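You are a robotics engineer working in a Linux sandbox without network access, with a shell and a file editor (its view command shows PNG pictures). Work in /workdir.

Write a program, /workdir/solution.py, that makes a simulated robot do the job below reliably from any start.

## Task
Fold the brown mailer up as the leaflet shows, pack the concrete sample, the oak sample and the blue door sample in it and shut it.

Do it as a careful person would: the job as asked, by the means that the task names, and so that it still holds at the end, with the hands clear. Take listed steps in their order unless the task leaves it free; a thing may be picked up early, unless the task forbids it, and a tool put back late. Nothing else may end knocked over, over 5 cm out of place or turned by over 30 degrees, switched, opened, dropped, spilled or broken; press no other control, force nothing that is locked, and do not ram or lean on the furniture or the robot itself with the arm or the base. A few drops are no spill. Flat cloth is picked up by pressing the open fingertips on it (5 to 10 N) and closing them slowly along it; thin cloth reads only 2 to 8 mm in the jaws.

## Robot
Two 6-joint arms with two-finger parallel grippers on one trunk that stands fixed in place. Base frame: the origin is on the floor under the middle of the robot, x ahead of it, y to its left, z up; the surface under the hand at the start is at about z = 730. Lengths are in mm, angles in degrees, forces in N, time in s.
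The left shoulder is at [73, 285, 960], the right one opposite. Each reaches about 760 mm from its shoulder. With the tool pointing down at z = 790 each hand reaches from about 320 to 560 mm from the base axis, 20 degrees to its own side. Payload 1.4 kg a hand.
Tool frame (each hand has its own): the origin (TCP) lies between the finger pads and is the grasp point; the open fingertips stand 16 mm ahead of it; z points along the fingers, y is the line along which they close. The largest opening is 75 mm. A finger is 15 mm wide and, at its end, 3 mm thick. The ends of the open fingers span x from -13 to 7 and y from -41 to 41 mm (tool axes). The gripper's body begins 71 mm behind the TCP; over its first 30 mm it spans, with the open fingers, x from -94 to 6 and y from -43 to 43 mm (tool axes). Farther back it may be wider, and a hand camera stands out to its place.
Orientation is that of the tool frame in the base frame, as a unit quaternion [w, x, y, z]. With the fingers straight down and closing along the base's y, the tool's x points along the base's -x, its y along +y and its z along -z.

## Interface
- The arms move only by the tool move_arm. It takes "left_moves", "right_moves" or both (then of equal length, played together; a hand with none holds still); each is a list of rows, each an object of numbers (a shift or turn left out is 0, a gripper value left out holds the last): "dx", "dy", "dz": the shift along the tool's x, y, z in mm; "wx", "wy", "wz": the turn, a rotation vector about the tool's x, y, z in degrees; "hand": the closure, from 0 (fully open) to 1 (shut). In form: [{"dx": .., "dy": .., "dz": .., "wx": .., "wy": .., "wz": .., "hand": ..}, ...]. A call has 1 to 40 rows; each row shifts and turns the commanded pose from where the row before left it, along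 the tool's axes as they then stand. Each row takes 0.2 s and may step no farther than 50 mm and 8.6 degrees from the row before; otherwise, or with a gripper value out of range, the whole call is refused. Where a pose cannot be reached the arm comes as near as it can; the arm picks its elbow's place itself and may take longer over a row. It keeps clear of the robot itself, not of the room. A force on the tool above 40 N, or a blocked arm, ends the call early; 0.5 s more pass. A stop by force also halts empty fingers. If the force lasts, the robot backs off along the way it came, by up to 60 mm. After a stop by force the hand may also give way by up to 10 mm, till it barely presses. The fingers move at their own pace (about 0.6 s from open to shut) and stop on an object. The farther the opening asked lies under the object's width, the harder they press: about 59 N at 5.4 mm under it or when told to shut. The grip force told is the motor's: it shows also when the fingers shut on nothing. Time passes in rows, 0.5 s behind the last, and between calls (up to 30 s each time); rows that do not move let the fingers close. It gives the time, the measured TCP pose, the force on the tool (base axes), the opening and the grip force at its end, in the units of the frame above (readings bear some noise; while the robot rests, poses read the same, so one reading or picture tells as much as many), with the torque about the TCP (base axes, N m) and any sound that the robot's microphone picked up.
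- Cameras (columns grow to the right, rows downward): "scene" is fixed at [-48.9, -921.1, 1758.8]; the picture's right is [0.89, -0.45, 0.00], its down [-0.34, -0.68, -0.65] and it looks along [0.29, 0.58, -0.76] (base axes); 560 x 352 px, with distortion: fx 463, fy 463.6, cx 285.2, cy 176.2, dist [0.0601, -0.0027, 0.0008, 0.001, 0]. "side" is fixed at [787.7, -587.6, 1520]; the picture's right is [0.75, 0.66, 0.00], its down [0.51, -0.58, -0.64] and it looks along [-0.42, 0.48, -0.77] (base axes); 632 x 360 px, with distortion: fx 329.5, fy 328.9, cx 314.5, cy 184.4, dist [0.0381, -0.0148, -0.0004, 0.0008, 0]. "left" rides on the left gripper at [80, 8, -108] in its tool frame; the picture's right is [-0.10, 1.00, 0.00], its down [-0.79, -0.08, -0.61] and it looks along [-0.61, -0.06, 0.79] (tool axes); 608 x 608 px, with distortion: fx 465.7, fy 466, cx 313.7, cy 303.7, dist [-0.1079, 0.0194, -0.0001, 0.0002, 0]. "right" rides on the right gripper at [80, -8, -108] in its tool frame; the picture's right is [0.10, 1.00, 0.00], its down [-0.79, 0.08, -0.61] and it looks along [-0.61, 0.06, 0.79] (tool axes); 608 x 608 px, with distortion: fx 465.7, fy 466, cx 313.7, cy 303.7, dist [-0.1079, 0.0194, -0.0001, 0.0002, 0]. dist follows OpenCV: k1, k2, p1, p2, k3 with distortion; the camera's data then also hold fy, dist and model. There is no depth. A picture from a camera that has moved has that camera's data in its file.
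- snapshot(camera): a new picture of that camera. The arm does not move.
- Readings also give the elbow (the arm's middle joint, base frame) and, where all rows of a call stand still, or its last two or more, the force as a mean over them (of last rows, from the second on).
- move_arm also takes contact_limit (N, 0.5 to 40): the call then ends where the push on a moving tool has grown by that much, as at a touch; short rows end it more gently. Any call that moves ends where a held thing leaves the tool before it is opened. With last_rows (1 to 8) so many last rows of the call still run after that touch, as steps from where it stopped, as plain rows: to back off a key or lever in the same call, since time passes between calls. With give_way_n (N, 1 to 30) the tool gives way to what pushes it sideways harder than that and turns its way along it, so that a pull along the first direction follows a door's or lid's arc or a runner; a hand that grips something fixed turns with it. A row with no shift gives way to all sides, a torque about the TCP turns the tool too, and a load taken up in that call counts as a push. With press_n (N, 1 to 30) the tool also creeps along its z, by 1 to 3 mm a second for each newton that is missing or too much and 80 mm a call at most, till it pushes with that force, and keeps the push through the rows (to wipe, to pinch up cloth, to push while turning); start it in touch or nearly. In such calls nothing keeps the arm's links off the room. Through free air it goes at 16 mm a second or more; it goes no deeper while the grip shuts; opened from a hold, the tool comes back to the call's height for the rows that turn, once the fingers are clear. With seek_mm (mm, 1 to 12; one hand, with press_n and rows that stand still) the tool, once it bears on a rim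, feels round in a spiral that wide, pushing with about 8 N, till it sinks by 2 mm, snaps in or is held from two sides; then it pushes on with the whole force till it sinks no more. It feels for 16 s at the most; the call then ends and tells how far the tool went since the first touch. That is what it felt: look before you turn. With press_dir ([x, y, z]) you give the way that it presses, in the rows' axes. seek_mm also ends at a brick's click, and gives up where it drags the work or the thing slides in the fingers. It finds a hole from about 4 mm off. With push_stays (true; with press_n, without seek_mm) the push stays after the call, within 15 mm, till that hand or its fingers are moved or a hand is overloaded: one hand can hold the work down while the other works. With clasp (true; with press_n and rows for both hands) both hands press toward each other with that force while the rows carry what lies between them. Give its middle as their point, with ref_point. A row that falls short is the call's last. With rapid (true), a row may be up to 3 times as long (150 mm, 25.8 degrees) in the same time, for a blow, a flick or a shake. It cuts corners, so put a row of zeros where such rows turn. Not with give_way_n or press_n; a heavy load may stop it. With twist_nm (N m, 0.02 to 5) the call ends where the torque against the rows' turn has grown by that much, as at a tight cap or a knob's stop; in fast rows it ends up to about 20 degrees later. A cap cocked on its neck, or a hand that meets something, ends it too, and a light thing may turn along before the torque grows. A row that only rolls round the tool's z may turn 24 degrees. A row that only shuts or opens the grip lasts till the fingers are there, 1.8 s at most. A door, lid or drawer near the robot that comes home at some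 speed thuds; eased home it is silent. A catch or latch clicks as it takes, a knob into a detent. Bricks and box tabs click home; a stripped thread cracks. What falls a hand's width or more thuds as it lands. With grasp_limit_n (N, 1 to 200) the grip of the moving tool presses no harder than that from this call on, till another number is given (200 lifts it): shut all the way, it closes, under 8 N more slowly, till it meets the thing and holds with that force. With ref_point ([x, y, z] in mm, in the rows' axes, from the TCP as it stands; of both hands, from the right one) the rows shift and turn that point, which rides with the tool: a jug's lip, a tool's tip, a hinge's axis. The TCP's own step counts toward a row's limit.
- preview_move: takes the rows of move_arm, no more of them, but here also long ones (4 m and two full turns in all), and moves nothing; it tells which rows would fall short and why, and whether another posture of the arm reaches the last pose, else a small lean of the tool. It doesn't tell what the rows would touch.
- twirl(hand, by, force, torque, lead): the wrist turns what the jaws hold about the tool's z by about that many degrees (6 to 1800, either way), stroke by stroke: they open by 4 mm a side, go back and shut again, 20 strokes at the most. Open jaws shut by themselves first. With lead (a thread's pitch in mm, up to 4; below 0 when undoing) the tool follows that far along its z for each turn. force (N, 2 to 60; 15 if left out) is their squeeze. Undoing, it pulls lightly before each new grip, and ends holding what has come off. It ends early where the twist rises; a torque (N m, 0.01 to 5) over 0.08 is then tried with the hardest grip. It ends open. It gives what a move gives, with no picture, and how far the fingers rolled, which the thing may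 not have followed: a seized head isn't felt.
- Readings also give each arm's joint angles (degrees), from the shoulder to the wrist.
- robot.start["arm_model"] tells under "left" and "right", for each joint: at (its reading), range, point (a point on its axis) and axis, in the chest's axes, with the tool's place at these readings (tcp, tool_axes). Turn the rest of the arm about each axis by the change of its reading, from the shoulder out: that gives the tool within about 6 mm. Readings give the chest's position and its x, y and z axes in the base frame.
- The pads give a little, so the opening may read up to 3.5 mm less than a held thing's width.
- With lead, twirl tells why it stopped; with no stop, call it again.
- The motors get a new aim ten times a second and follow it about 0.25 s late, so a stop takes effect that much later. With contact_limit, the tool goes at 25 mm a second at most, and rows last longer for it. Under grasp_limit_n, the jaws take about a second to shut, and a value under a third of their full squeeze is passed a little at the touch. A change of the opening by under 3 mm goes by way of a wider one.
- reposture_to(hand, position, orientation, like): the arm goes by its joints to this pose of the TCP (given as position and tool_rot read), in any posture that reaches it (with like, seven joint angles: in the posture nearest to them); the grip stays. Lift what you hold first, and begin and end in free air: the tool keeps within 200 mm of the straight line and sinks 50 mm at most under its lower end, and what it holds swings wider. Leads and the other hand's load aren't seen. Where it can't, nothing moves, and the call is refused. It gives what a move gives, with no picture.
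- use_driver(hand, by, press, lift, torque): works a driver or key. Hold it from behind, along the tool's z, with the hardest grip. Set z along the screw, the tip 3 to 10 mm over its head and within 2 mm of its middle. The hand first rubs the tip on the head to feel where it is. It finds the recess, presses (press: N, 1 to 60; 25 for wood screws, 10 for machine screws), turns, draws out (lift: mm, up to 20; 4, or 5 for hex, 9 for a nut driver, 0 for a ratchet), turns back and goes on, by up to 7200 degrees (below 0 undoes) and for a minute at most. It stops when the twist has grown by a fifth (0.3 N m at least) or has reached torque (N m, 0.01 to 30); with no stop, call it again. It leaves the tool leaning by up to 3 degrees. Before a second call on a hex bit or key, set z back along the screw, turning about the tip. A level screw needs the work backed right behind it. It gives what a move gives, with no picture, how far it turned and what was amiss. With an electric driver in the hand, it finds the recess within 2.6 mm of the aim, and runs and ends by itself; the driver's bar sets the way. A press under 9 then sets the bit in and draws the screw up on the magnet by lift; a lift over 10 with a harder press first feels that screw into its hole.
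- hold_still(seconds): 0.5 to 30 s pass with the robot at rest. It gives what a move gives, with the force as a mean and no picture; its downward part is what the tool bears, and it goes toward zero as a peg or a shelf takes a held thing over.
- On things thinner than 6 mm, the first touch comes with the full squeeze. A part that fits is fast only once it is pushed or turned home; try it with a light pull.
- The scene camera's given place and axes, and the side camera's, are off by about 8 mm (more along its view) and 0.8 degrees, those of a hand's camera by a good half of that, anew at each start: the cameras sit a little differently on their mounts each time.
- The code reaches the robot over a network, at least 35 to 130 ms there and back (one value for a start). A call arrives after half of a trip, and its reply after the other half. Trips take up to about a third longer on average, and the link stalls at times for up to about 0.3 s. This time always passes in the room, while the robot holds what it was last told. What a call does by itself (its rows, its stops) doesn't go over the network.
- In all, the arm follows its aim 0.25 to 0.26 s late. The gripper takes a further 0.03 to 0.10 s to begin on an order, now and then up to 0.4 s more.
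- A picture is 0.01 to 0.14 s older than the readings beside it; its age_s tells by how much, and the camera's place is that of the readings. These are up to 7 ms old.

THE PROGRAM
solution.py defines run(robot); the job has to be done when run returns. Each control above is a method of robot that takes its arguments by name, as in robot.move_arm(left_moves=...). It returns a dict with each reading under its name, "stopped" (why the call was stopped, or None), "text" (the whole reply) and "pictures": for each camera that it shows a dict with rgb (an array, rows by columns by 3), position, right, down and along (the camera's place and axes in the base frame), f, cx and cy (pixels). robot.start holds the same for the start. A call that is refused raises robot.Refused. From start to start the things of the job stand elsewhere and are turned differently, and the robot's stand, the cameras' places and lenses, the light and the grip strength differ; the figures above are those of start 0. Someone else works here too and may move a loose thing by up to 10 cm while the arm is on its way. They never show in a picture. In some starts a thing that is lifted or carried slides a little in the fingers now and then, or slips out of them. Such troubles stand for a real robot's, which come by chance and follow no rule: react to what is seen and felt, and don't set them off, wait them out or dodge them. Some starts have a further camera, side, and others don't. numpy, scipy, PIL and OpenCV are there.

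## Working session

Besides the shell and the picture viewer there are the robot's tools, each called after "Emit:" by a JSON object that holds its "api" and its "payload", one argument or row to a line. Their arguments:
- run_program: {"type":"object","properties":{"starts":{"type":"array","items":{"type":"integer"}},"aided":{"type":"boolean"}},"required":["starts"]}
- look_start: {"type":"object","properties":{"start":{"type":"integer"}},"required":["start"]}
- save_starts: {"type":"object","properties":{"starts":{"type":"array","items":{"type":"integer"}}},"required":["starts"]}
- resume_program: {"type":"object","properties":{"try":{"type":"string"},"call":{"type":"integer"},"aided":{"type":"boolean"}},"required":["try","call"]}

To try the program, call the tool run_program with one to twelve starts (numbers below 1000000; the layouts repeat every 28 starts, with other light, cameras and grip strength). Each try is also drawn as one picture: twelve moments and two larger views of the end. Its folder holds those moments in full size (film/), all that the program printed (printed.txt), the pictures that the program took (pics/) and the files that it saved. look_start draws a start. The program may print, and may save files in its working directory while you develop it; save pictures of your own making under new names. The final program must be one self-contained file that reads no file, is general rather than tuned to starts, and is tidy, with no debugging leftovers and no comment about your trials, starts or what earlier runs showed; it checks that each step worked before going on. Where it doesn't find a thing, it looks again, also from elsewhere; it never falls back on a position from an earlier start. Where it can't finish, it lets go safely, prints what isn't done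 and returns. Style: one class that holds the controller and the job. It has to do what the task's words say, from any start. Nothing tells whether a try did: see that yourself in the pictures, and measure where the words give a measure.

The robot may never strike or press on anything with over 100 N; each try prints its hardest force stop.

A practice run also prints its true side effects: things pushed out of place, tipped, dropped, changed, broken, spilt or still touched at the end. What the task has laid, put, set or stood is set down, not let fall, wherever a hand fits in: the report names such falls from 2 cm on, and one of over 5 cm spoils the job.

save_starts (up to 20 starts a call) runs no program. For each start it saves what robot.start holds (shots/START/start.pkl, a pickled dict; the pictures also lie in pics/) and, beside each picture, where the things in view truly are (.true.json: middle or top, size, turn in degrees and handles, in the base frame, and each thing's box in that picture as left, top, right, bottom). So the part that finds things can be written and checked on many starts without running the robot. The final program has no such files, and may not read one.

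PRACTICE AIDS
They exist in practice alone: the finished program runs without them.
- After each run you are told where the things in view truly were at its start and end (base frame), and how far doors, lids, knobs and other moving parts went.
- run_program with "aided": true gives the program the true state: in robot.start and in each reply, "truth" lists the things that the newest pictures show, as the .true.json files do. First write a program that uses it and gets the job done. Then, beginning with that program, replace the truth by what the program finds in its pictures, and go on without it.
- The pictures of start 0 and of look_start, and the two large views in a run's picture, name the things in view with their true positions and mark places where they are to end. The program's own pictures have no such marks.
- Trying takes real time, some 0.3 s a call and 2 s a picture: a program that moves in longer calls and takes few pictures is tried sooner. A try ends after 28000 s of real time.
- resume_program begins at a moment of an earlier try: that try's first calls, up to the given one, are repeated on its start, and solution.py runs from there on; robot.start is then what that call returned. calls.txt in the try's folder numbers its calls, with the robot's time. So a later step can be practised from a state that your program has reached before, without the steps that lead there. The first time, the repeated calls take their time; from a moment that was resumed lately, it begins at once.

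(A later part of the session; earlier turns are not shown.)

```bash
cd /workdir/dev; cat job.py
```

```text
    # ---- steps that are checked
    def achieve(self, what, done, step, hoped=None, tries=3):
        """Do a step and look at the box, till the step is seen to be done."""
        for _ in range(tries):
            if done():
                return
            self.log("STEP", what)  # dev
            try:
                step()
            except Setback as trouble:
                print(f"While I tried to {what}: {trouble}")
                self.withdraw()
            self.look(hoped)
        if not done():
            raise Setback(f"I could not {what}")

    def withdraw(self):
        """Let go of the card and back both hands out."""
        self.empty_hand()
        for hand in HANDS:
            if self.tip_pose(hand)[0][2] < TABLE + 290:
                with suppress(Setback):
                    self.let_go(hand, max(self.opening[hand], 12.0))

    def box_at(self, station):
        off = self.box - STATIONS[station]
        return np.linalg.norm(off[:2]) < 16 and abs(wrap(off[2])) < 5

    def bring_to(self, station):
        move, hoped, tries = (self.carry, {"front": 86}, 3) if self.folds["front"] > 55 else (self.slide_blank, {}, 12)
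        self.achieve("move the mailer", lambda: self.box_at(station), lambda: move(np.array(STATIONS[station], float)),
                     hoped, tries)

    # ---- strokes in the box's frame
    def at(self, point, lean, push=NO_PUSH, pad=NO_PUSH):
        turn, shift = box_frame(self.box)
        tool = turn @ leaning(*lean)
        return turn @ point + shift - tool @ pad, tool, turn @ push

    def upright(self, hand, point):
        """An orientation that reaches a point well: leaning outward the farther away it is."""
        out = point[:2] - self.arms[hand]["point"][0][:2]
        tilt = np.radians(np.clip((np.linalg.norm(out) - 435) / 4.4, 0, 50))
        return tool_axes([*(unit(out) * np.sin(tilt)), -np.cos(tilt)], [*-out, 0])

    def press_on(self, poses, force, above=60.0):
        """Put shut fingertips on places and press."""
        for hand, pose in poses.items():
            self.fly(hand, backed(pose, above), SHUT)
        self.play({hand: self.tip_path(hand, [backed(pose, 10)])
                   + self.tip_path(hand, [backed(pose, 0), (*pose[:2], -force * EZ)], 6)
                   for hand, pose in poses.items()})

    def hold(self, hand, xy, lean, above=60.0):
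        self.press_on({hand: self.at([*xy, CARD + 2], lean)}, 22.0, above)

    def drag(self, tracks, force):
        """Press fingertips on a thing and slide it along their tracks of places and orientations."""
        self.press_on({hand: track[0] for hand, track in tracks.items()}, force)
        paths = {}
        for hand, track in tracks.items():
            track = [*track, (track[-1][0] + 6 * unit(track[-1][0] - track[-2][0] + 1e-6), track[-1][1])]
            way = [(b, tool, force * (0.5 * unit(b - a + 1e-6) - EZ)) for (a, _), (b, tool) in zip(track, track[1:])]
            paths[hand] = self.tip_path(hand, way + [(*track[-1], -force * EZ)], 40)
        self.play(paths)
        self.lift_off(tracks, 50)

    def follow(self, hand, knots, step=12.0):
        """Carry the shut fingertips over places on panels: (panel, place, crease angles, lean)."""
        self.stroke(hand, [self.at(face_point(*knot), knot[3]) for knot in knots], SHUT, step)

    # ---- moving the mailer
    def slide_blank(self, goal):
        """Slide the flat blank's middle to its place, then turn it there, as far as the hands reach in one go.

        The fingertips creep over the card, so they go farther than the blank is to."""
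        def path(shift, spin, count):
            way = zip(np.linspace(start, start + shift, count), np.linspace(0, spin, count) + self.box[2])
            return [np.r_[(middle - rot(EZ, heading) @ BLANK_MIDDLE)[:2], heading] for middle, heading in way]

        start, end = (box_frame(pose)[0] @ BLANK_MIDDLE + box_frame(pose)[1] for pose in (self.box, goal))
        spin = wrap(goal[2] - self.box[2]) * (np.linalg.norm(end - start) < 45)
        count = int(max(np.linalg.norm(end - start) / 10, abs(spin) / 2.2)) + 3
        poses = path(1.08 * (end - start), 1.4 * spin + np.clip(spin, -2, 2), count)
        tracks = np.array([PRESS_SPOTS @ turn.T + shift for turn, shift in map(box_frame, poses)])
        ease = {}
        for hand in HANDS:
            reach = np.linalg.norm(tracks[..., :2] - self.arms[hand]["point"][0][:2], axis=2)
            ease[hand] = np.minimum.accumulate(np.minimum(np.minimum(550 - reach, reach - 240), tracks[..., 0] - 335))
        apart = tracks[:, :, None, :2] - tracks[:, None, :, :2]
        both = np.minimum(np.minimum(ease["left"][:, :, None], ease["right"][:, None]),
                          np.minimum.accumulate(np.minimum(apart[..., 1] - 110, np.linalg.norm(apart, axis=3) - 190)))
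        steps = int((both.max((1, 2)) > 0).sum())
        if steps >= 3:
            spots = dict(zip(HANDS, np.unravel_index(both[steps - 1].argmax(), both.shape[1:])))
        else:
            hand, steps = max(HANDS, key=lambda hand: SIGN[hand] * start[1]), count
            off_middle = np.linalg.norm(PRESS_SPOTS - BLANK_MIDDLE, axis=1)
            spots = {hand: np.argmax(5 * np.minimum(ease[hand][-1], 0) - off_middle)}
        self.log("slide", self.box, steps, count, [PRESS_SPOTS[i] for i in spots.values()])  # dev
        self.drag({hand: [(point, self.upright(hand, point)) for point in tracks[:steps, spot]]
                   for hand, spot in spots.items()}, 12)
        self.box = path(end - start, spin, count)[steps - 1]

    def carry(self, goal):
        """Draw the box to a pose by its front wall."""
        turn, shift = panel_frames(dict(front=87))["front"]
        tip, tool = turn @ [-104, -28, HINGE_Z] + shift, tool_axes(turn @ rot(EZ, 22) @ EX, -EY)

        def pose(box):
            turn, shift = box_frame(box)
            return turn @ tip + shift, turn @ tool, NO_PUSH

        start = np.r_[self.box[:2], goal[2] + wrap(self.box[2] - goal[2])]
        self.fly("right", backed(pose(start), 75), 49.0)
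        self.stroke("right", [pose(start)], step=20)
        self.stroke("right", [pose(start)], SHUT)
        way = [raised(pose(box), 1.5) for box in np.linspace(start, goal, 12)]
        self.stroke("right", way + [pose(goal)] * 2, step=15)
        self.box = goal
        self.stroke("right", [pose(goal)], 49.0)
        self.lift_off(["right"])

    # ---- folding the tray
    def peel(self, hand, hinge, outward, length, start, top, camera, force, sideways=0.0):
        """Raise a flap by the friction of one open finger's pad against its edge, and ease it back.

        The second finger stays low and keeps the panel behind the crease down. The other hand holds the blank
        and pushes back."""
        hinge, outward, holder = np.array([*hinge, 2.0]), np.array([*outward, 0.0]), OTHER[hand]
        held, weight = self.tip_pose(holder)[:2], self.push[holder]
        start = np.clip(start, 0, 25)
        lower = np.clip(length * np.sin(np.radians(start)) - 1, 0, 8)

        def pose(angle, push, beyond=0.0, above=0.0, up=0.0):
            radial = outward * np.cos(np.radians(angle)) + EZ * np.sin(np.radians(angle))
            tilt = np.degrees(np.arcsin((max(lower, 5) + 2 - 0.88 * length * radial[2]) / OPEN))
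            lean = (*(-tilt * outward + sideways * cross(EZ, outward))[:2], camera)
            tool = leaning(*lean)
            pad = np.array([2 - np.clip(30 * tool[2, 0], -4.5, 4.5), OPEN / 2 * np.sign(tool[:, 1] @ outward), -lower])
            return self.at(hinge + (length + beyond) * radial + above * EZ, lean, up * EZ - push * radial, pad)

        def braced(way, step):
            paths = {hand: [], holder: []}
            for knot in way:
                path, before = self.tip_path(hand, [knot], step), self.aim[holder]
                after = self.tip_path(holder, [(*held, weight - 0.4 * knot[2] * [1, 1, 0])])[-1]
                paths[hand] += path
                paths[holder] += list(np.linspace(before, after, len(path) + 1)[1:])
            self.play(paths)

        def slipped():
            short = self.tip_pose(hand)[0] - self.tip_at(hand, self.joints(hand))[0]
            return short @ box_frame(self.box)[0] @ outward > 14

        down = 4.0 if start < 5 else 0.0
        arc = [pose(angle, force, up=2) for angle in np.linspace(start, top, 6)[1:]]
        self.fly(hand, pose(start, 0, 10, 50), OPEN)
        self.stroke(hand, [pose(start, 0, 5, 7)], step=25)
        braced([pose(start, 0, 4, -1), pose(start, 0, 4, -1.5, -down), pose(start, force / 2, 0, -1.5, -down),
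                pose(start, force, 0, -1.5, -down * 0.75)], 3)
        for part in (arc[:2], arc[2:]):
            if slipped():
                print("The finger slipped off a flap's edge.")
                braced([pose(top / 4, 0, 3), pose(top / 2, 0, 3)], 6)
                break
            braced(part, 4)
        else:
            braced([pose(top * 0.75, force * 0.8), pose(top / 2, force * 0.6), pose(top / 2, 0, 3)], 6)
        self.stroke(hand, [pose(top / 2, 0, 14), pose(top / 2, 0, 20, 40)], step=20)
        self.lift_off([holder])

    def slip_under(self, hand, edge, outward, lean):
        """Bring the shut fingertips, just over the table, under a flap's raised edge."""
        edge, outward = np.array([*edge, -(TIP_CORNERS @ leaning(*lean).T)[:, 2].min()]), np.array([*outward, 0.0])
        self.fly(hand, self.at(edge + 16 * outward + 45 * EZ, lean), SHUT)
        self.stroke(hand, [self.at(edge + 14 * outward + 8 * EZ, lean)], step=20)
        self.stroke(hand, [self.at(edge + 8 * outward + EZ, lean), self.at(edge - 12 * outward + EZ, lean)], step=6)

    def peel_tuck(self):
        self.bring_to("flat")
        self.hold("left", (-10, 0), (40, 20, 270))
        self.peel("right", (254, 30), (1, 0), 65.7, self.folds["tuck"], 41, 270, 12)

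    def peel_front(self):
        self.bring_to("flat")
        self.hold("right", (30, -45), (-40, 15, 255))
        self.peel("left", (-61.5, -45), (-1, 0), 72.8, self.folds["front"], 41, 270, 15, -22)

    def edge_height(self, side):
        return panel_point(side + " inner", [0, 252.9 * SIGN[side], 0], self.folds)[2]

    def peel_side(self, side):
        self.bring_to("sides")
        y, start = SIGN[side], np.degrees(np.arcsin(np.clip(self.edge_height(side) / 73.1, 0, 0.5)))
        self.hold(OTHER[side], (-25, -150 * y), (10, 10 * y, 180 - 20 * y))
        self.peel(side, (-26, 179.8 * y), (0, y), 73.1, start, 48, 180, 13, -14 * y)

    def raise_front(self):
        def knots(*rows):
            return [("front", (-121, -45), dict(front=angle), (lean, 5, 270)) for angle, lean in rows]

        self.achieve("lift the front wall's edge", lambda: self.folds["front"] > 11.5, self.peel_front,
                     {"front": 14}, 5)
        self.bring_to("flat")
        self.hold("right", (30, -45), (-40, 15, 255))
        self.slip_under("left", (-132, -45), (-1, 0), (48, 5, 270))
        self.follow("left", knots((30, 48), (50, 48), (70, 48), (90, 48), (110, 45), (125, 42), (140, 42), (148, 42)))
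        self.stroke("left", [self.at(face_point(*knots((148, 42))[0]), (42, 5, 270), 10 * unit([1, 0, -1.4]))])
        self.wait(DWELL)
        self.follow("left", knots((125, 42), (105, 45), (85, 45), (60, 45)))
        self.lift_off(HANDS)

    def raise_back(self):
        """Lead the tuck flap up and over, which raises the lid and the back wall."""
        def knots(*rows):
            return [("tuck", (298, -35), dict(back=back, lid=lid, tuck=tuck), lean) for back, lid, tuck, lean in rows]

        low, middle, high = (-42, 38, 245), (-32, 30, 250), (-20, 18, 255)
        self.bring_to("back")
        self.hold("left", (-30, 215), (53, 10, 255), 45)
        self.slip_under("right", (317, -35), (1, 0), low)
        self.follow("right", knots((3, 3, 26, low), (22, 14, 25, low), (40, 16, 24, middle), (60, 17, 24, middle),
                                   *((angle, 17, 24, high) for angle in (78, 94, 108)),
                                   *((angle, 18, 24, high) for angle in (120, 135, 143))), 18)
        self.wait(DWELL)
        self.follow("right", knots((135, 12, 18, high), (120, 10, 17, high), (105, 8, 17, high), (95, 6, 17, high),
                                   (80, 3, 17, high), (64, 0, 17, middle)), 25)
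        self.lift_off(["left"], 45)

    def fold_ear(self, station, side, wall, holding):
        self.bring_to(station)
        ear, y = f"{side} {wall} ear", SIGN[side]
        self.hold(OTHER[side], (-5, -150 * y), holding)
        leans, place = EAR_LEANS[ear], (85.5, 146 * y) if wall == "back" else (-85.5, 142 * y)
        sweep = [(min(self.folds[ear], 0), self.folds[wall]), *EAR_SWEEP[1:]]
        knots = [(ear, place, {ear: angle, wall: given}, lean) for (angle, given), lean in zip(sweep, leans)]
        ready = face_point(*knots[0], gap=9)
        self.fly(side, self.at(ready + [0, 45 * y, 30], leans[0]), SHUT)
        self.stroke(side, [self.at(ready + [0, 25 * y, 5], leans[0]), self.at(ready, leans[0])])
        self.follow(side, knots)
        self.wait(DWELL)
        self.follow(side, knots[-2:3:-1])
        self.stroke(side, [self.at(face_point(*knots[4], gap=12), leans[4])])
        self.lift_off(HANDS)

    def grip_ear(self, side):
        """Pinch a back ear, and with it stand the back wall upright and press the box down.

        The ear is held close to its wall, so that the press does not turn the wall past upright."""
        ear, wall = side + " back ear", self.folds["back"]

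        def pose(angle, push=NO_PUSH):
            point = panel_point(ear, [103, 122 * SIGN[side], HINGE_Z], {"back": angle, ear: 90})
            return self.at(point, (angle - 39, 0, 180), push)

        self.fly(side, backed(pose(wall), 80), 52.0)
        self.stroke(side, [pose(wall)], step=20)
        self.stroke(side, [pose(wall)], SHUT)
        self.stroke(side, [pose(angle) for angle in np.linspace(wall, 86, 5)] + [pose(86, [2, 0, -21])])
        self.folds = {**self.folds, "back": 87}

    def tip_lid_back(self, hand):
        """Bend the lid back a little, out of the hands' way. A push on the tuck flap is too light to turn the box."""
        def pose(angle, gap=0.0):
            point = panel_point("tuck", [300, 20 * SIGN[hand], 6 + gap], dict(back=87, lid=angle, tuck=12))
            return self.at(point, (55, -10 * SIGN[hand], 180))

        self.fly(hand, pose(12, 45), SHUT)
        self.stroke(hand, [pose(12), pose(-10), pose(-26)])
        self.wait(2)
        self.stroke(hand, [pose(-10), pose(0, 45)], step=20)

    def fork(self, side, outer, top, inner, reach, force, x, lean, tilt, outside):
        """The pose in which the leading finger's tip lies on an inner wall while the other finger trails outside."""
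        y = SIGN[side]
        lean = (lean, -y * tilt, 180)
        folds = {side + " outer": outer, side + " top": top, side + " inner": inner}
        touch = face_point(side + " inner", (x, (183.3 + reach) * y), folds, lean, gap=-1.0)
< truncated lines 281-485 >
..., step=5, carrying=True)
        if not self.holds_sample():
            raise Setback("the sample slipped out")
        if self.height_over("left", pose) > (25 if self.lost_over_box else 9):
            raise Setback("the sample rests on something")
        self.stroke("left", [pose] * 2, 52.0)

    def empty_hand(self):
        """Lower a sample that is still held till it rests on something, and open the fingers round it."""
        if self.holds_sample():
            here = self.tip_pose("left")
            with suppress(Setback):
                self.stroke("left", [raised(here, TABLE + 5 - here[0][2])], step=6, carrying=True, contact_limit=20)
            with suppress(Setback):
                self.stroke("left", [self.tip_pose("left")] * 2, 54.0)

    def grasp(self, name, style):
        self.failed_grasps[name] += 1
        self.close_look(name, grasp_pose(self.samples[name], style))
        pose = grasp_pose(self.samples[name], style)
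        self.stroke("left", [raised(pose, 24)], step=25)
        self.stroke("left", [pose], step=8, grasp_limit_n=200)
        self.stroke("left", [pose], SHUT)
        if not self.holds_sample():
            raise Setback(f"the fingers missed the {name} sample")
        self.failed_grasps[name] = 0
        return pose

    def transfer(self, name, style, goal, above):
        """Pick a sample up and set it down at a pose, by way of poses above. If that fails, put it back."""
        pose = self.grasp(name, style)
        way = [raised(pose, 40), *above]
        try:
            self.stroke("left", way, step=25, carrying=True)
            self.set_sample_down(goal)
        except Setback:
            here = self.tip_pose("left")
            if self.holds_sample():
                nearest = np.argmin([np.linalg.norm((knot[0] - here[0])[:2]) for knot in way])
                self.stroke("left", [raised(here, max(way[nearest][0][2] - here[0][2], 0)), *way[nearest::-1]], step=25)
                self.set_sample_down(pose)
            elif self.locked and self.over_floor(here[0]):
                self.lost_over_box.add(name)
            raise

    def nudge(self, name):
        """Slide a sample with the fingertips to where the hand can grasp it.

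        They press on its top. Far away they lean too much to hold there, so they draw it by a side."""
        place = self.samples[name]
        middle = np.array([*place[:2], TABLE])
        out = middle - self.arms["left"]["point"][0]
        far = np.linalg.norm(out[:2]) > 605

        def promise(shift):
            clutter = self.clutter(name, place + shift / 2, (2, 2)) + self.clutter(name, place + shift, (6, 20))
            clutter += far * self.clutter(name, place - 45 * unit(shift), (-12, -12))
            away = np.linalg.norm((place + shift)[:2] - HANDY)
            return min(self.best_style(place + shift, tilts=(0,))[0], 8) - clutter / 2 - away / 15

        bearings = place[2] + np.arange(0, 360, 90 if far else 30)
        shift = max((rot(EZ, bearing) @ [length, 0, 0] for length in (55, 110) for bearing in bearings), key=promise)
        if far:
            side = ((sample_corners(place) - middle) @ unit(shift)).max()
            points = middle + 4 * EZ + np.linspace(-22 * unit(shift), shift - 10 * unit(shift), 8) - side * unit(shift)
            tools = [rot(EZ, np.degrees(np.arctan2(out[1], out[0]))) @ leaning(x, 0, 270) for x in (25, 35, 45, 55)]
        else:
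            points = middle + 18 * EZ + np.linspace(NO_PUSH, shift, 8) + 8 * unit(shift)
            tools = [self.upright("left", middle), *(leaning(-22, y, side) for y in (-20, 0) for side in (90, 270))]
        tool = max(tools, key=lambda tool: min(6, *(self.ease("left", (points[i], tool)) for i in (0, -1))))
        self.log("nudge", name, place, shift, [self.ease("left", (points[i], tool)) for i in (0, -1)])  # dev
        self.drag({"left": [(point, tool) for point in points]}, 2.0 if far else 9.0)
        self.failed_grasps[name] = 0
        self.samples[name] = place + shift

    def set_aside(self, name):
        """Move a sample to a free spot, or else nearer to the hand. Tells whether it was moved."""
        ease, style = self.best_style(self.samples[name])
        if ease < 2 or self.hard_to_grasp(name):
            self.nudge(name)
            self.find_samples()
            return True
        spot = self.free_spot(name, style)
        self.log("aside", name, self.samples[name], round(ease), style, spot)  # dev
        if spot is None:
            return False
        goal = grasp_pose(spot, style)
        self.transfer(name, style, goal, [raised(goal, 40)])
        self.samples[name] = spot
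        self.stroke("left", [raised(goal, 30)], step=15)
        self.close_look(name, goal)
        return True

    def despite_trouble(self, what, step, tries):
        """Repeat a step with the samples till it tells that it is done. After a setback, find them again."""
        for _ in range(tries):
            try:
                if step():
                    return
            except Setback as trouble:
                print(f"While I tried to {what}: {trouble}")
                self.empty_hand()
                if self.tip_pose("left")[0][2] < TABLE + 90:
                    with suppress(Setback):
                        self.stroke("left", [self.tip_pose("left")], max(self.opening["left"], 52.0))
                        self.stroke("left", [raised(self.tip_pose("left"), 100)], step=20)
                self.look()
                self.find_samples()
        raise Setback(f"I could not {what}")

    def clear_one(self):
        """Set aside one sample that lies in the blank's way or cannot be grasped for packing. Tells if none is left."""
        awkward = [name for name, place in self.samples.items()
                   if room_to_work(place) < -6 or self.packing_style(place)[0] < 3]
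        return not any(map(self.set_aside, sorted(awkward, key=lambda name: -self.best_style(self.samples[name])[0])))

    def pack_one(self):
        """Bring the first sample that can be moved into the box, or nearer to it. Tells if none is left."""
        self.bring_to("packing")
        for name, place in self.samples.items():
            ease, style = self.packing_style(place)
            if ease >= 1 and not self.hard_to_grasp(name):
                self.put_in(name, style)
                break
            if self.set_aside(name):
                break
        return not self.samples

    def put_in(self, name, style):
        if len(self.packed) == 2 and not self.lost_over_box:
            self.spread()
        turn, shift = box_frame(self.box)
        beside, goal = (grasp_pose([*(turn @ point + shift)[:2], self.box[2]], (0, PACKING_LEAN, 0), TABLE + CARD)
                        for point in ([-25, 225, 0], [0, SLOTS[len(self.packed)], 0]))
        self.transfer(name, style, goal, [raised(beside, 45), raised(beside, 112), raised(goal, 112)])
        self.packed.append(name)
        del self.samples[name]
        self.stroke("left", [raised(goal, 30), raised(goal, 110)], step=20)
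        self.keep_inside()  # dev
        self.look()

    def spread(self):
        """Part the two samples in the box with the backs of the fingers."""
        pose = self.at([1, SLOTS[2], 11], (PACKING_LEAN, 0, 180))
        self.fly("left", raised(pose, 100), 7.5)
        self.stroke("left", [raised(pose, 20), pose], step=15)
        self.glide("left", [(pose, width) for width in (25, 35, 42, 47, 51)])
        self.stroke("left", [pose], 37.0)
        self.stroke("left", [raised(pose, 110)], step=25)
        self.look()

    def pack(self):
        self.bring_to("packing")
        self.find_samples()
        self.despite_trouble("pack the samples", self.pack_one, 16)
        self.keep_inside()  # dev
        self.mark("packed")  # dev

    # ---- shutting
    def tuck_grip(self, hand, lid, lean, back=0.0, behind=0.0, force=0.0):
        """The pose in which the jaws hold the tuck flap, with the lid and the flap at these angles from upright."""
        folds = dict(back=88, lid=lid + 2, tuck=lean - lid)
        point = panel_point("tuck", [290 + back, 64 * SIGN[hand], HINGE_Z - behind], folds)
        return self.at(point, (lean, 0, 180 - 90 * SIGN[hand]), -force * EZ)

    def grip_tuck(self, hand):
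        """Pinch the tuck flap, which holds the lid and presses the box down."""
        self.bring_to("packing")
        lid = self.lid_angle() - 90
        behind = 33 * np.sin(np.radians(26 - lid - self.folds["tuck"]))
        self.fly(hand, self.tuck_grip(hand, lid, 26, 55, behind), OPEN)
        self.stroke(hand, [self.tuck_grip(hand, lid, 26, 0, behind)], step=15)
        self.glide(hand, [(self.tuck_grip(hand, lid, 26), 14)], 4)
        self.stroke(hand, [self.tuck_grip(hand, lid, 26)], SHUT)
        self.stroke(hand, [self.tuck_grip(hand, lid, 26, force=6), self.tuck_grip(hand, -14, 26, force=8)])

    def fold_wing(self, side):
        self.grip_tuck(OTHER[side])
        y, wing = SIGN[side], side + " wing"
        knots = [(wing, (202, (92.5 + reach) * y), {"back": 88, "lid": -12, wing: angle}, (x, across * y, 180 + 60 * y))
                 for angle, reach, x, across in WING_SWEEP]
        ready = face_point(*knots[0], gap=18)
        self.fly(side, self.at(ready + [0, 40 * y, 20], knots[0][3]), SHUT)
        self.stroke(side, [self.at(ready, knots[0][3])])
        self.follow(side, knots)
        self.stroke(side, [self.at(face_point(*knots[-1]), knots[-1][3], 3 * EX)])
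        self.follow(side, knots[-2:2:-1])
        self.lift_off([side])
        self.let_go(OTHER[side])

    def bend_tuck(self):
        """Crease the tuck flap forward, and leave the lid leaning forward."""
        self.grip_tuck("left")
        self.stroke("left", [self.tuck_grip("left", -18, 50, force=3), self.tuck_grip("left", -26, 76)])
        self.wait(3)
        self.stroke("left", [self.tuck_grip("left", -12, 56, force=3), self.tuck_grip("left", 24, 78, force=5)])
        self.wait(2)
        self.stroke("left", [self.tuck_grip("left", 8, 62, force=2)])
        self.let_go("left")

    def lid_angle(self):
        return self.folds["back"] + self.folds["lid"]

    def ready_lid(self):
        for side in HANDS:
            wing = side + " wing"
            self.achieve(f"fold the {wing} in", lambda: self.folds[wing] > 70, lambda: self.fold_wing(side),
                         {wing: 88, "back": 88, "lid": -6, "tuck": 25})
        self.achieve("bend the tuck flap", lambda: self.folds["tuck"] > 38 and self.lid_angle() > 90, self.bend_tuck,
                     {"back": 90, "lid": 8, "tuck": 49})

    def clasp_lid(self, lid, tuck, reach, lean, slack, along=0.0, down=0.0):
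        """The pose in which one fingertip lies on the tuck flap while the other trails over the lid."""
        folds = dict(back=89, lid=lid, tuck=tuck)
        across, normal = rot(EY, -lean) @ EX, panel_frames(folds)["lid"][0][:, 2]
        touch, crease = panel_point("tuck", [254 + reach, 0, 0], folds), panel_point("lid", [254, 0, 0], folds)
        span = crease - touch
        opening = min(max((span @ normal + slack) / (across @ normal), span @ across + slack), OPEN)
        return self.at(touch + across * opening / 2 + 3 * EX, (lean, 0, 270), [along, 0, -down]), opening

    def shut_lid(self):
        """Steer the tuck flap inside the front wall and press the lid down, while the left hand backs the box up."""
        def behind(gap):
            return self.at(face_point("back", (82, 28), dict(back=90), (-10, -62, 180), gap), (-10, -62, 180))

        def on_lid(lid, push=NO_PUSH):
            return self.at(panel_point("lid", [192, 0, 0], dict(back=89, lid=lid)) - 39 * EX, (0, 0, 270), push)

        if self.lid_angle() < 115:
            self.ready_lid()
        self.bring_to("packing")
        lid, tuck = self.lid_angle() - 89, self.folds["tuck"]
        self.fly("left", raised(behind(25), 40), SHUT)
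        self.stroke("left", [behind(12), behind(-2)], step=6)
        start, opening = self.clasp_lid(lid, tuck, 44, 26, 25)
        self.fly("right", raised(start, 35), opening)
        self.stroke("right", [raised(start, 8), start])
        self.steer("right", [*(self.clasp_lid(*row) for row in LID_SWEEP if row[0] > min(lid, 50)),
                             (on_lid(83, [-4, 0, -6]), OPEN), (on_lid(91, [-6, 0, -12]), OPEN)])
        self.stroke("right", [on_lid(91, -12 * EZ)], step=6)
        self.wait(DWELL)
        self.stroke("right", [on_lid(88), raised(on_lid(90), 60)])
        self.lift_off(["left"])

    def press_lid(self):
        """Press the lid home near its front edge, and feel how far above its seat it stays."""
        angles = np.linspace(self.lid_angle() - 97, 90, 4)
        *arc, pose = (self.at(panel_point("lid", [235, 0, 0], dict(back=90, lid=lid)), (0, 0, 270)) for lid in angles)
        self.fly("right", raised(arc[0], 40), SHUT)
        self.stroke("right", [*arc, pose, (*pose[:2], -(12 if np.isinf(self.lid_gap) else 22) * EZ)], step=6)
        self.wait(DWELL)
        self.stroke("right", [(*pose[:2], -3 * EZ)])
        self.lid_gap = self.height_over("right", pose)
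        self.log("gap", self.lid_gap)  # dev
        self.lift_off(["right"])

    def lid_down(self):
        return self.lid_angle() > 166

    def tucked(self):
        """Whether the lid is so low, and its flap bent so far, that the flap must stand inside the front wall."""
        return self.lid_down() or (self.lid_angle() > 150 and self.folds["tuck"] > 94)

    def close_lid(self):
        self.achieve("bring the lid down", self.tucked, self.shut_lid, {"back": 89, "lid": 90, "tuck": 88})
        self.press_lid()

    def shut(self):
        self.ready_lid()
        self.mark("bent")  # dev
        self.achieve("shut the lid", lambda: self.lid_down() and self.lid_gap < 5, self.close_lid,
                     {"lid": 90, "tuck": 88})

    # ---- the job
    def prepare(self):
        for hand in HANDS:
            self.synchronise(hand, self.joints(hand))
        self.park()
        self.find_blank()
        self.take_sights((-85, -45, 0, 45, 85))
        self.mark("sighted")  # dev
        self.survey()
        self.despite_trouble("move the samples out of the blank's way", self.clear_one, 12)
        self.look()
        self.mark("cleared")  # dev

    def work(self):
        stages = [(self.prepare, None), (self.fold_tray, "folding the mailer"), (self.pack, "packing the samples"),
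                  (self.shut, "shutting the mailer")]
        for index, (stage, _) in enumerate(stages):
            try:
                stage()
            except Setback as reason:
                print(f"Stopped: {reason}. Not done: {', '.join(name for _, name in stages[index:] if name)}.")
                self.withdraw()
                with suppress(Setback):
                    self.park()
                return
        print("The mailer is folded, packed and shut.")
```

```bash
cd /workdir/dev; sed -n 275,490p job.py
```

```text
    def fork(self, side, outer, top, inner, reach, force, x, lean, tilt, outside):
        """The pose in which the leading finger's tip lies on an inner wall while the other finger trails outside."""
        y = SIGN[side]
        lean = (lean, -y * tilt, 180)
        folds = {side + " outer": outer, side + " top": top, side + " inner": inner}
        touch = face_point(side + " inner", (x, (183.3 + reach) * y), folds, lean, gap=-1.0)
        across = leaning(*lean)[:, 1]
        opening = max(outside - touch[1] * y, 0) / across[1]
        push = force * panel_frames(folds)[side + " inner"][0][:, 2]
        return self.at(touch + across * y * opening / 2, lean, push), opening

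    def astride(self, side, z, force=0.0):
        return self.at([10, 99.5 * SIGN[side], z], (40, 0, 180), -force * EZ)

    def straddle(self, side):
        self.fly(side, backed(self.astride(side, 22), 105), 40.0)
        self.stroke(side, [self.astride(side, 22)], step=20)

    def brace(self, side):
        """Pinch a side wall that the fingers straddle, and press it down."""
        self.stroke(side, [self.astride(side, 21)] * 5, SHUT, grasp_limit_n=22)
        self.stroke(side, [self.astride(side, 20, 16)])

    def lock(self, side, clicks):
        """Squeeze a rolled wall, then draw it down with an easy grip. Tells whether its tabs were heard to click in."""
        for height in (26, 23, 20, 20, 18, 18):
            self.stroke(side, [self.astride(side, max(height, 22))], step=6)
            self.stroke(side, [self.astride(side, max(height, 22))], SHUT, grasp_limit_n=200)
            self.stroke(side, [self.astride(side, height - 6, 3)] * 4, SHUT, grasp_limit_n=5)
            self.stroke(side, [self.astride(side, height - 6)] * 4, 11.0)
            if self.clicks > clicks:
                return True
        return False

    def rolled(self, side):
        return self.folds[side + " outer"] > 78 and self.folds[side + " top"] + self.folds[side + " inner"] > 150

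    def roll_side(self, side):
        """Raise a side wall, roll it over the ears and lock it, while the other hand holds the box."""
        if not self.rolled(side):
            if self.folds[side + " top"] + self.folds[side + " inner"] > 70:
                raise Setback("the wall has sprung half open")
            self.loosen_side(side, 9.0)
        self.bring_to("sides")
        y, holder, clicks = SIGN[side], OTHER[side], self.clicks
        if holder in self.locked:
            self.straddle(holder)
            self.brace(holder)
        else:
            self.grip_ear(holder)
        if self.folds["lid"] > -3:
            self.tip_lid_back(side)
        self.look({"back": 87, "lid": -5, holder + " back ear": 88}, [side])
        if self.rolled(side):
            self.straddle(side)
        else:
            self.slip_under(side, (0, 249 * y), (0, y), (20, -48 * y, 180))
            self.steer(side, [self.fork(side, *row) for row in ROLL_SWEEP])
        if not self.lock(side, clicks):
            self.let_go(side, OPEN)
            raise Setback("its tabs did not click in")
        self.locked.add(side)
        self.brace(side)
        self.let_go(holder)
        self.let_go(side)

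    def loosen_side(self, side, height):
        self.achieve(f"lift the {side} side's edge", lambda: self.edge_height(side) > height,
                     lambda: self.peel_side(side), {side + " inner": 12}, 4)

    def fold_tray(self):
        self.bring_to("flat")
        self.take_sights((-60, 0, 60))
        self.note_backdrop()
        self.mark("flat")  # dev
        self.achieve("lift the tuck flap's edge", lambda: self.folds["tuck"] > 11.5, self.peel_tuck, {"tuck": 15}, 5)
        self.achieve("raise the front wall", lambda: self.folds["front"] > 60, self.raise_front,
                     {"front": 85, "left front ear": -12, "right front ear": -12})
        self.mark("front")  # dev
        self.achieve("raise the back wall", lambda: self.folds["back"] > 60, self.raise_back, {"back": 78, "lid": 11})
        self.mark("walls")  # dev
        for station, side, wall, holding in EARS:
            ear = f"{side} {wall} ear"
            self.achieve(f"fold the {ear} in", lambda: self.folds[ear] > 60,
                         lambda: self.fold_ear(station, side, wall, holding),
                         {ear: 88, wall: 72, **({"left front ear": 72} if ear == "left back ear" else {})})
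        self.mark("ears")  # dev
        for side in HANDS:
            with suppress(Setback):
                self.loosen_side(side, 13.5)
        self.mark("peeled")  # dev
        for side in ("right", "left"):
            self.achieve(f"roll the {side} side wall", lambda: side in self.locked and self.rolled(side),
                         lambda: self.roll_side(side), {**TRAY, **SIDE_WALL[side]})
            self.mark(side)  # dev

    # ---- the samples
    def over_floor(self, points):
        turn, shift = box_frame(self.box)
        return (np.abs((points[..., :2] - shift[:2]) @ turn[:2, :2]) < (58, 95)).all(-1)

    def find_samples(self):
        """Find the samples that are not packed yet, and chart where the mat is free."""
        reach = np.linalg.norm(MAP - self.arms["left"]["point"][0][:2], axis=2)
        in_tray = self.over_floor(MAP) & bool(self.locked)
        allowed = (reach < 730) & (MAP[..., 0] > 150) & (MAP[..., 1] < 470) & ~in_tray
        cams, names = [self.view("right")], [name for name in SAMPLE_COLOURS if name not in self.packed]
        for count, view in enumerate(BENCH_VIEWS, 1):
            self.watch_from("left", view)
            cams.append(self.view("left"))
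            if count < 4:
                continue
            found = {name: search_sample(cams, SAMPLE_COLOURS[name], (self.box, self.folds), allowed) for name in names}
            self.keep_samples(cams, found)  # dev
            if all(places and places[0][1] > 0.6 for places in found.values()):
                break
        self.samples = {name: places[0][0] for name, places in found.items() if places and places[0][1] > 0.45}
        for name in found.keys() - self.samples.keys():
            if name not in self.lost_over_box:
                raise Setback(f"the {name} sample is not in sight")
            print(f"The {name} sample slipped out over the box and is not on the table, so it lies in the box.")
            self.packed.append(name)
        self.lost_over_box &= set(self.packed)
        self.free = np.max([chart(cam, cam["mat"]) for cam in cams], 0) > 0.5
        for place in self.samples.values():
            self.free |= footprint(place, (12, 12))

    def survey(self):
        """Find the samples, and make sure that only they and the blank lie where it is to be folded."""
        for _ in range(3):
            self.find_samples()
            outlines = np.split(cells(placed(OUTLINES, self.box, self.folds)), OUTLINE_ENDS)
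            outlines += [cells(sample_corners(place)[:4]) for place in self.samples.values()]
            known = grow(paint(MAP.shape[:2], outlines), 4)
            self.log("survey", (WORKPLACE & ~self.free & (known == 0)).sum())  # dev
            if (WORKPLACE & ~self.free & (known == 0)).sum() < 30:
                return
            self.look()
        raise Setback("other things stand where both hands could fold the mailer")

    def clutter(self, name, place, grown):
        """How many of the map's cells round a place for a sample are taken by other things."""
        taken = ~self.free & ~footprint(self.samples[name], (20, 20))
        for other in self.samples.keys() - {name}:
            taken |= footprint(self.samples[other], (0, 0))
        return int(taken[footprint(place, grown)].sum())

    def hard_to_grasp(self, name):
        return self.failed_grasps[name] > 1 or self.clutter(name, self.samples[name], (-20, 12)) > 2

    def grasp_ease(self, pose, packing=False):
        """The least ease on the way to a grasp.

        The hand must also stay clear of what stands beyond the samples and, for packing, of the open box."""
        way = pose, raised(pose, 50), backed(pose, 55), backed(pose, 90)
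        swept = np.vstack([hand_balls(*knot[:2]) for knot in way])
        x, y, z, radius = swept.T
        room = (np.max([380 - x, max(pose[0][1] + 85, 280) - y, z - 955], 0) - radius).min()
        if packing or self.locked:
            room = min(room, gaps(swept, OPEN_BOX).min())
        return min(room, *(self.ease("left", knot) for knot in way))

    def best_style(self, place, tilts=(0, -9, 9)):
        """The way to grasp a sample that leaves the arm the most ease, and that ease."""
        best = (-np.inf, None)
        for tilt, lean, end in product(tilts, (PACKING_LEAN, 14, 0, 42), (0, 180)):
            best = max(best, (self.grasp_ease(grasp_pose(place, (end, lean, tilt))), (end, lean, tilt)))
            if best[0] > 8:
                break
        return best

    def packing_style(self, place):
        styles = (0, PACKING_LEAN, 0), (180, PACKING_LEAN, 0)
        return max((self.grasp_ease(grasp_pose(place, style), packing=True), style) for style in styles)

    def free_spot(self, name, style):
        """A free place beside the work from which a sample can go into the box.

        For one that lies in the blank's way, a place to grasp it anew at will do, or any place beside the work."""
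        def first_fit(spots, margins, style, packable=True):
            return next((spot for spot in spots if self.clutter(name, spot, margins) < 3
                         and self.grasp_ease(grasp_pose(spot, style)) > 3
                         and (not packable or self.packing_style(spot)[0] > 6)), None)

        base, urgent = self.arms["left"]["point"][0], room_to_work(self.samples[name]) < -6 and not self.locked
        spots = [np.array([x, y, np.degrees(np.arctan2(y - base[1], x - base[0])) - style[0]])
                 for x in range(264, 660, 12) for y in range(-100, 240, 10)]
        beside = [spot for spot in spots if room_to_work(spot) > 4]
        beside.sort(key=lambda spot: room_to_work(spot) + 0.2 * spot[0] + 60 * (spot[0] not in PARKING_X))
        spot = first_fit(beside, (12, 26), style)
        if spot is None and (urgent or self.locked):
            spot = first_fit(beside, (4, 18), style)
        if spot is None and urgent and first_fit(beside, (6, 20), (style[0], PACKING_LEAN, 0)) is not None:
            spot = first_fit(sorted(spots, key=lambda spot: np.linalg.norm(spot[:2] - HANDY)), (12, 26), style)
        return first_fit(beside, (4, 18), style, False) if spot is None and urgent else spot

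    def close_look(self, name, pose):
        """Measure a sample from just behind the pose that grasps it."""
        self.fly("left", backed(pose, 90), 69.0)
        cam, before = self.view("left"), self.samples[name]
        self.samples[name], shows = fit_sample([cam], SAMPLE_COLOURS[name], (self.box, self.folds), before)
        self.log_sample(name, shows, cam)  # dev
        if shows < 0.45 or np.linalg.norm((self.samples[name] - before)[:2]) > 25:
            raise Setback(f"the {name} sample is not where it was")

    def holds_sample(self):
        return self.opening["left"] == SHUT and 40 < self.now["left_grip_width"] < 54

    def set_sample_down(self, pose):
        self.stroke("left", [raised(pose, 12)], step=20, carrying=True)
        self.stroke("left", [pose, (*pose[:2], -2 * EZ)], step=5, carrying=True)
        if not self.holds_sample():
            raise Setback("the sample slipped out")
        if self.height_over("left", pose) > (25 if self.lost_over_box else 9):
            raise Setback("the sample rests on something")
        self.stroke("left", [pose] * 2, 52.0)
```

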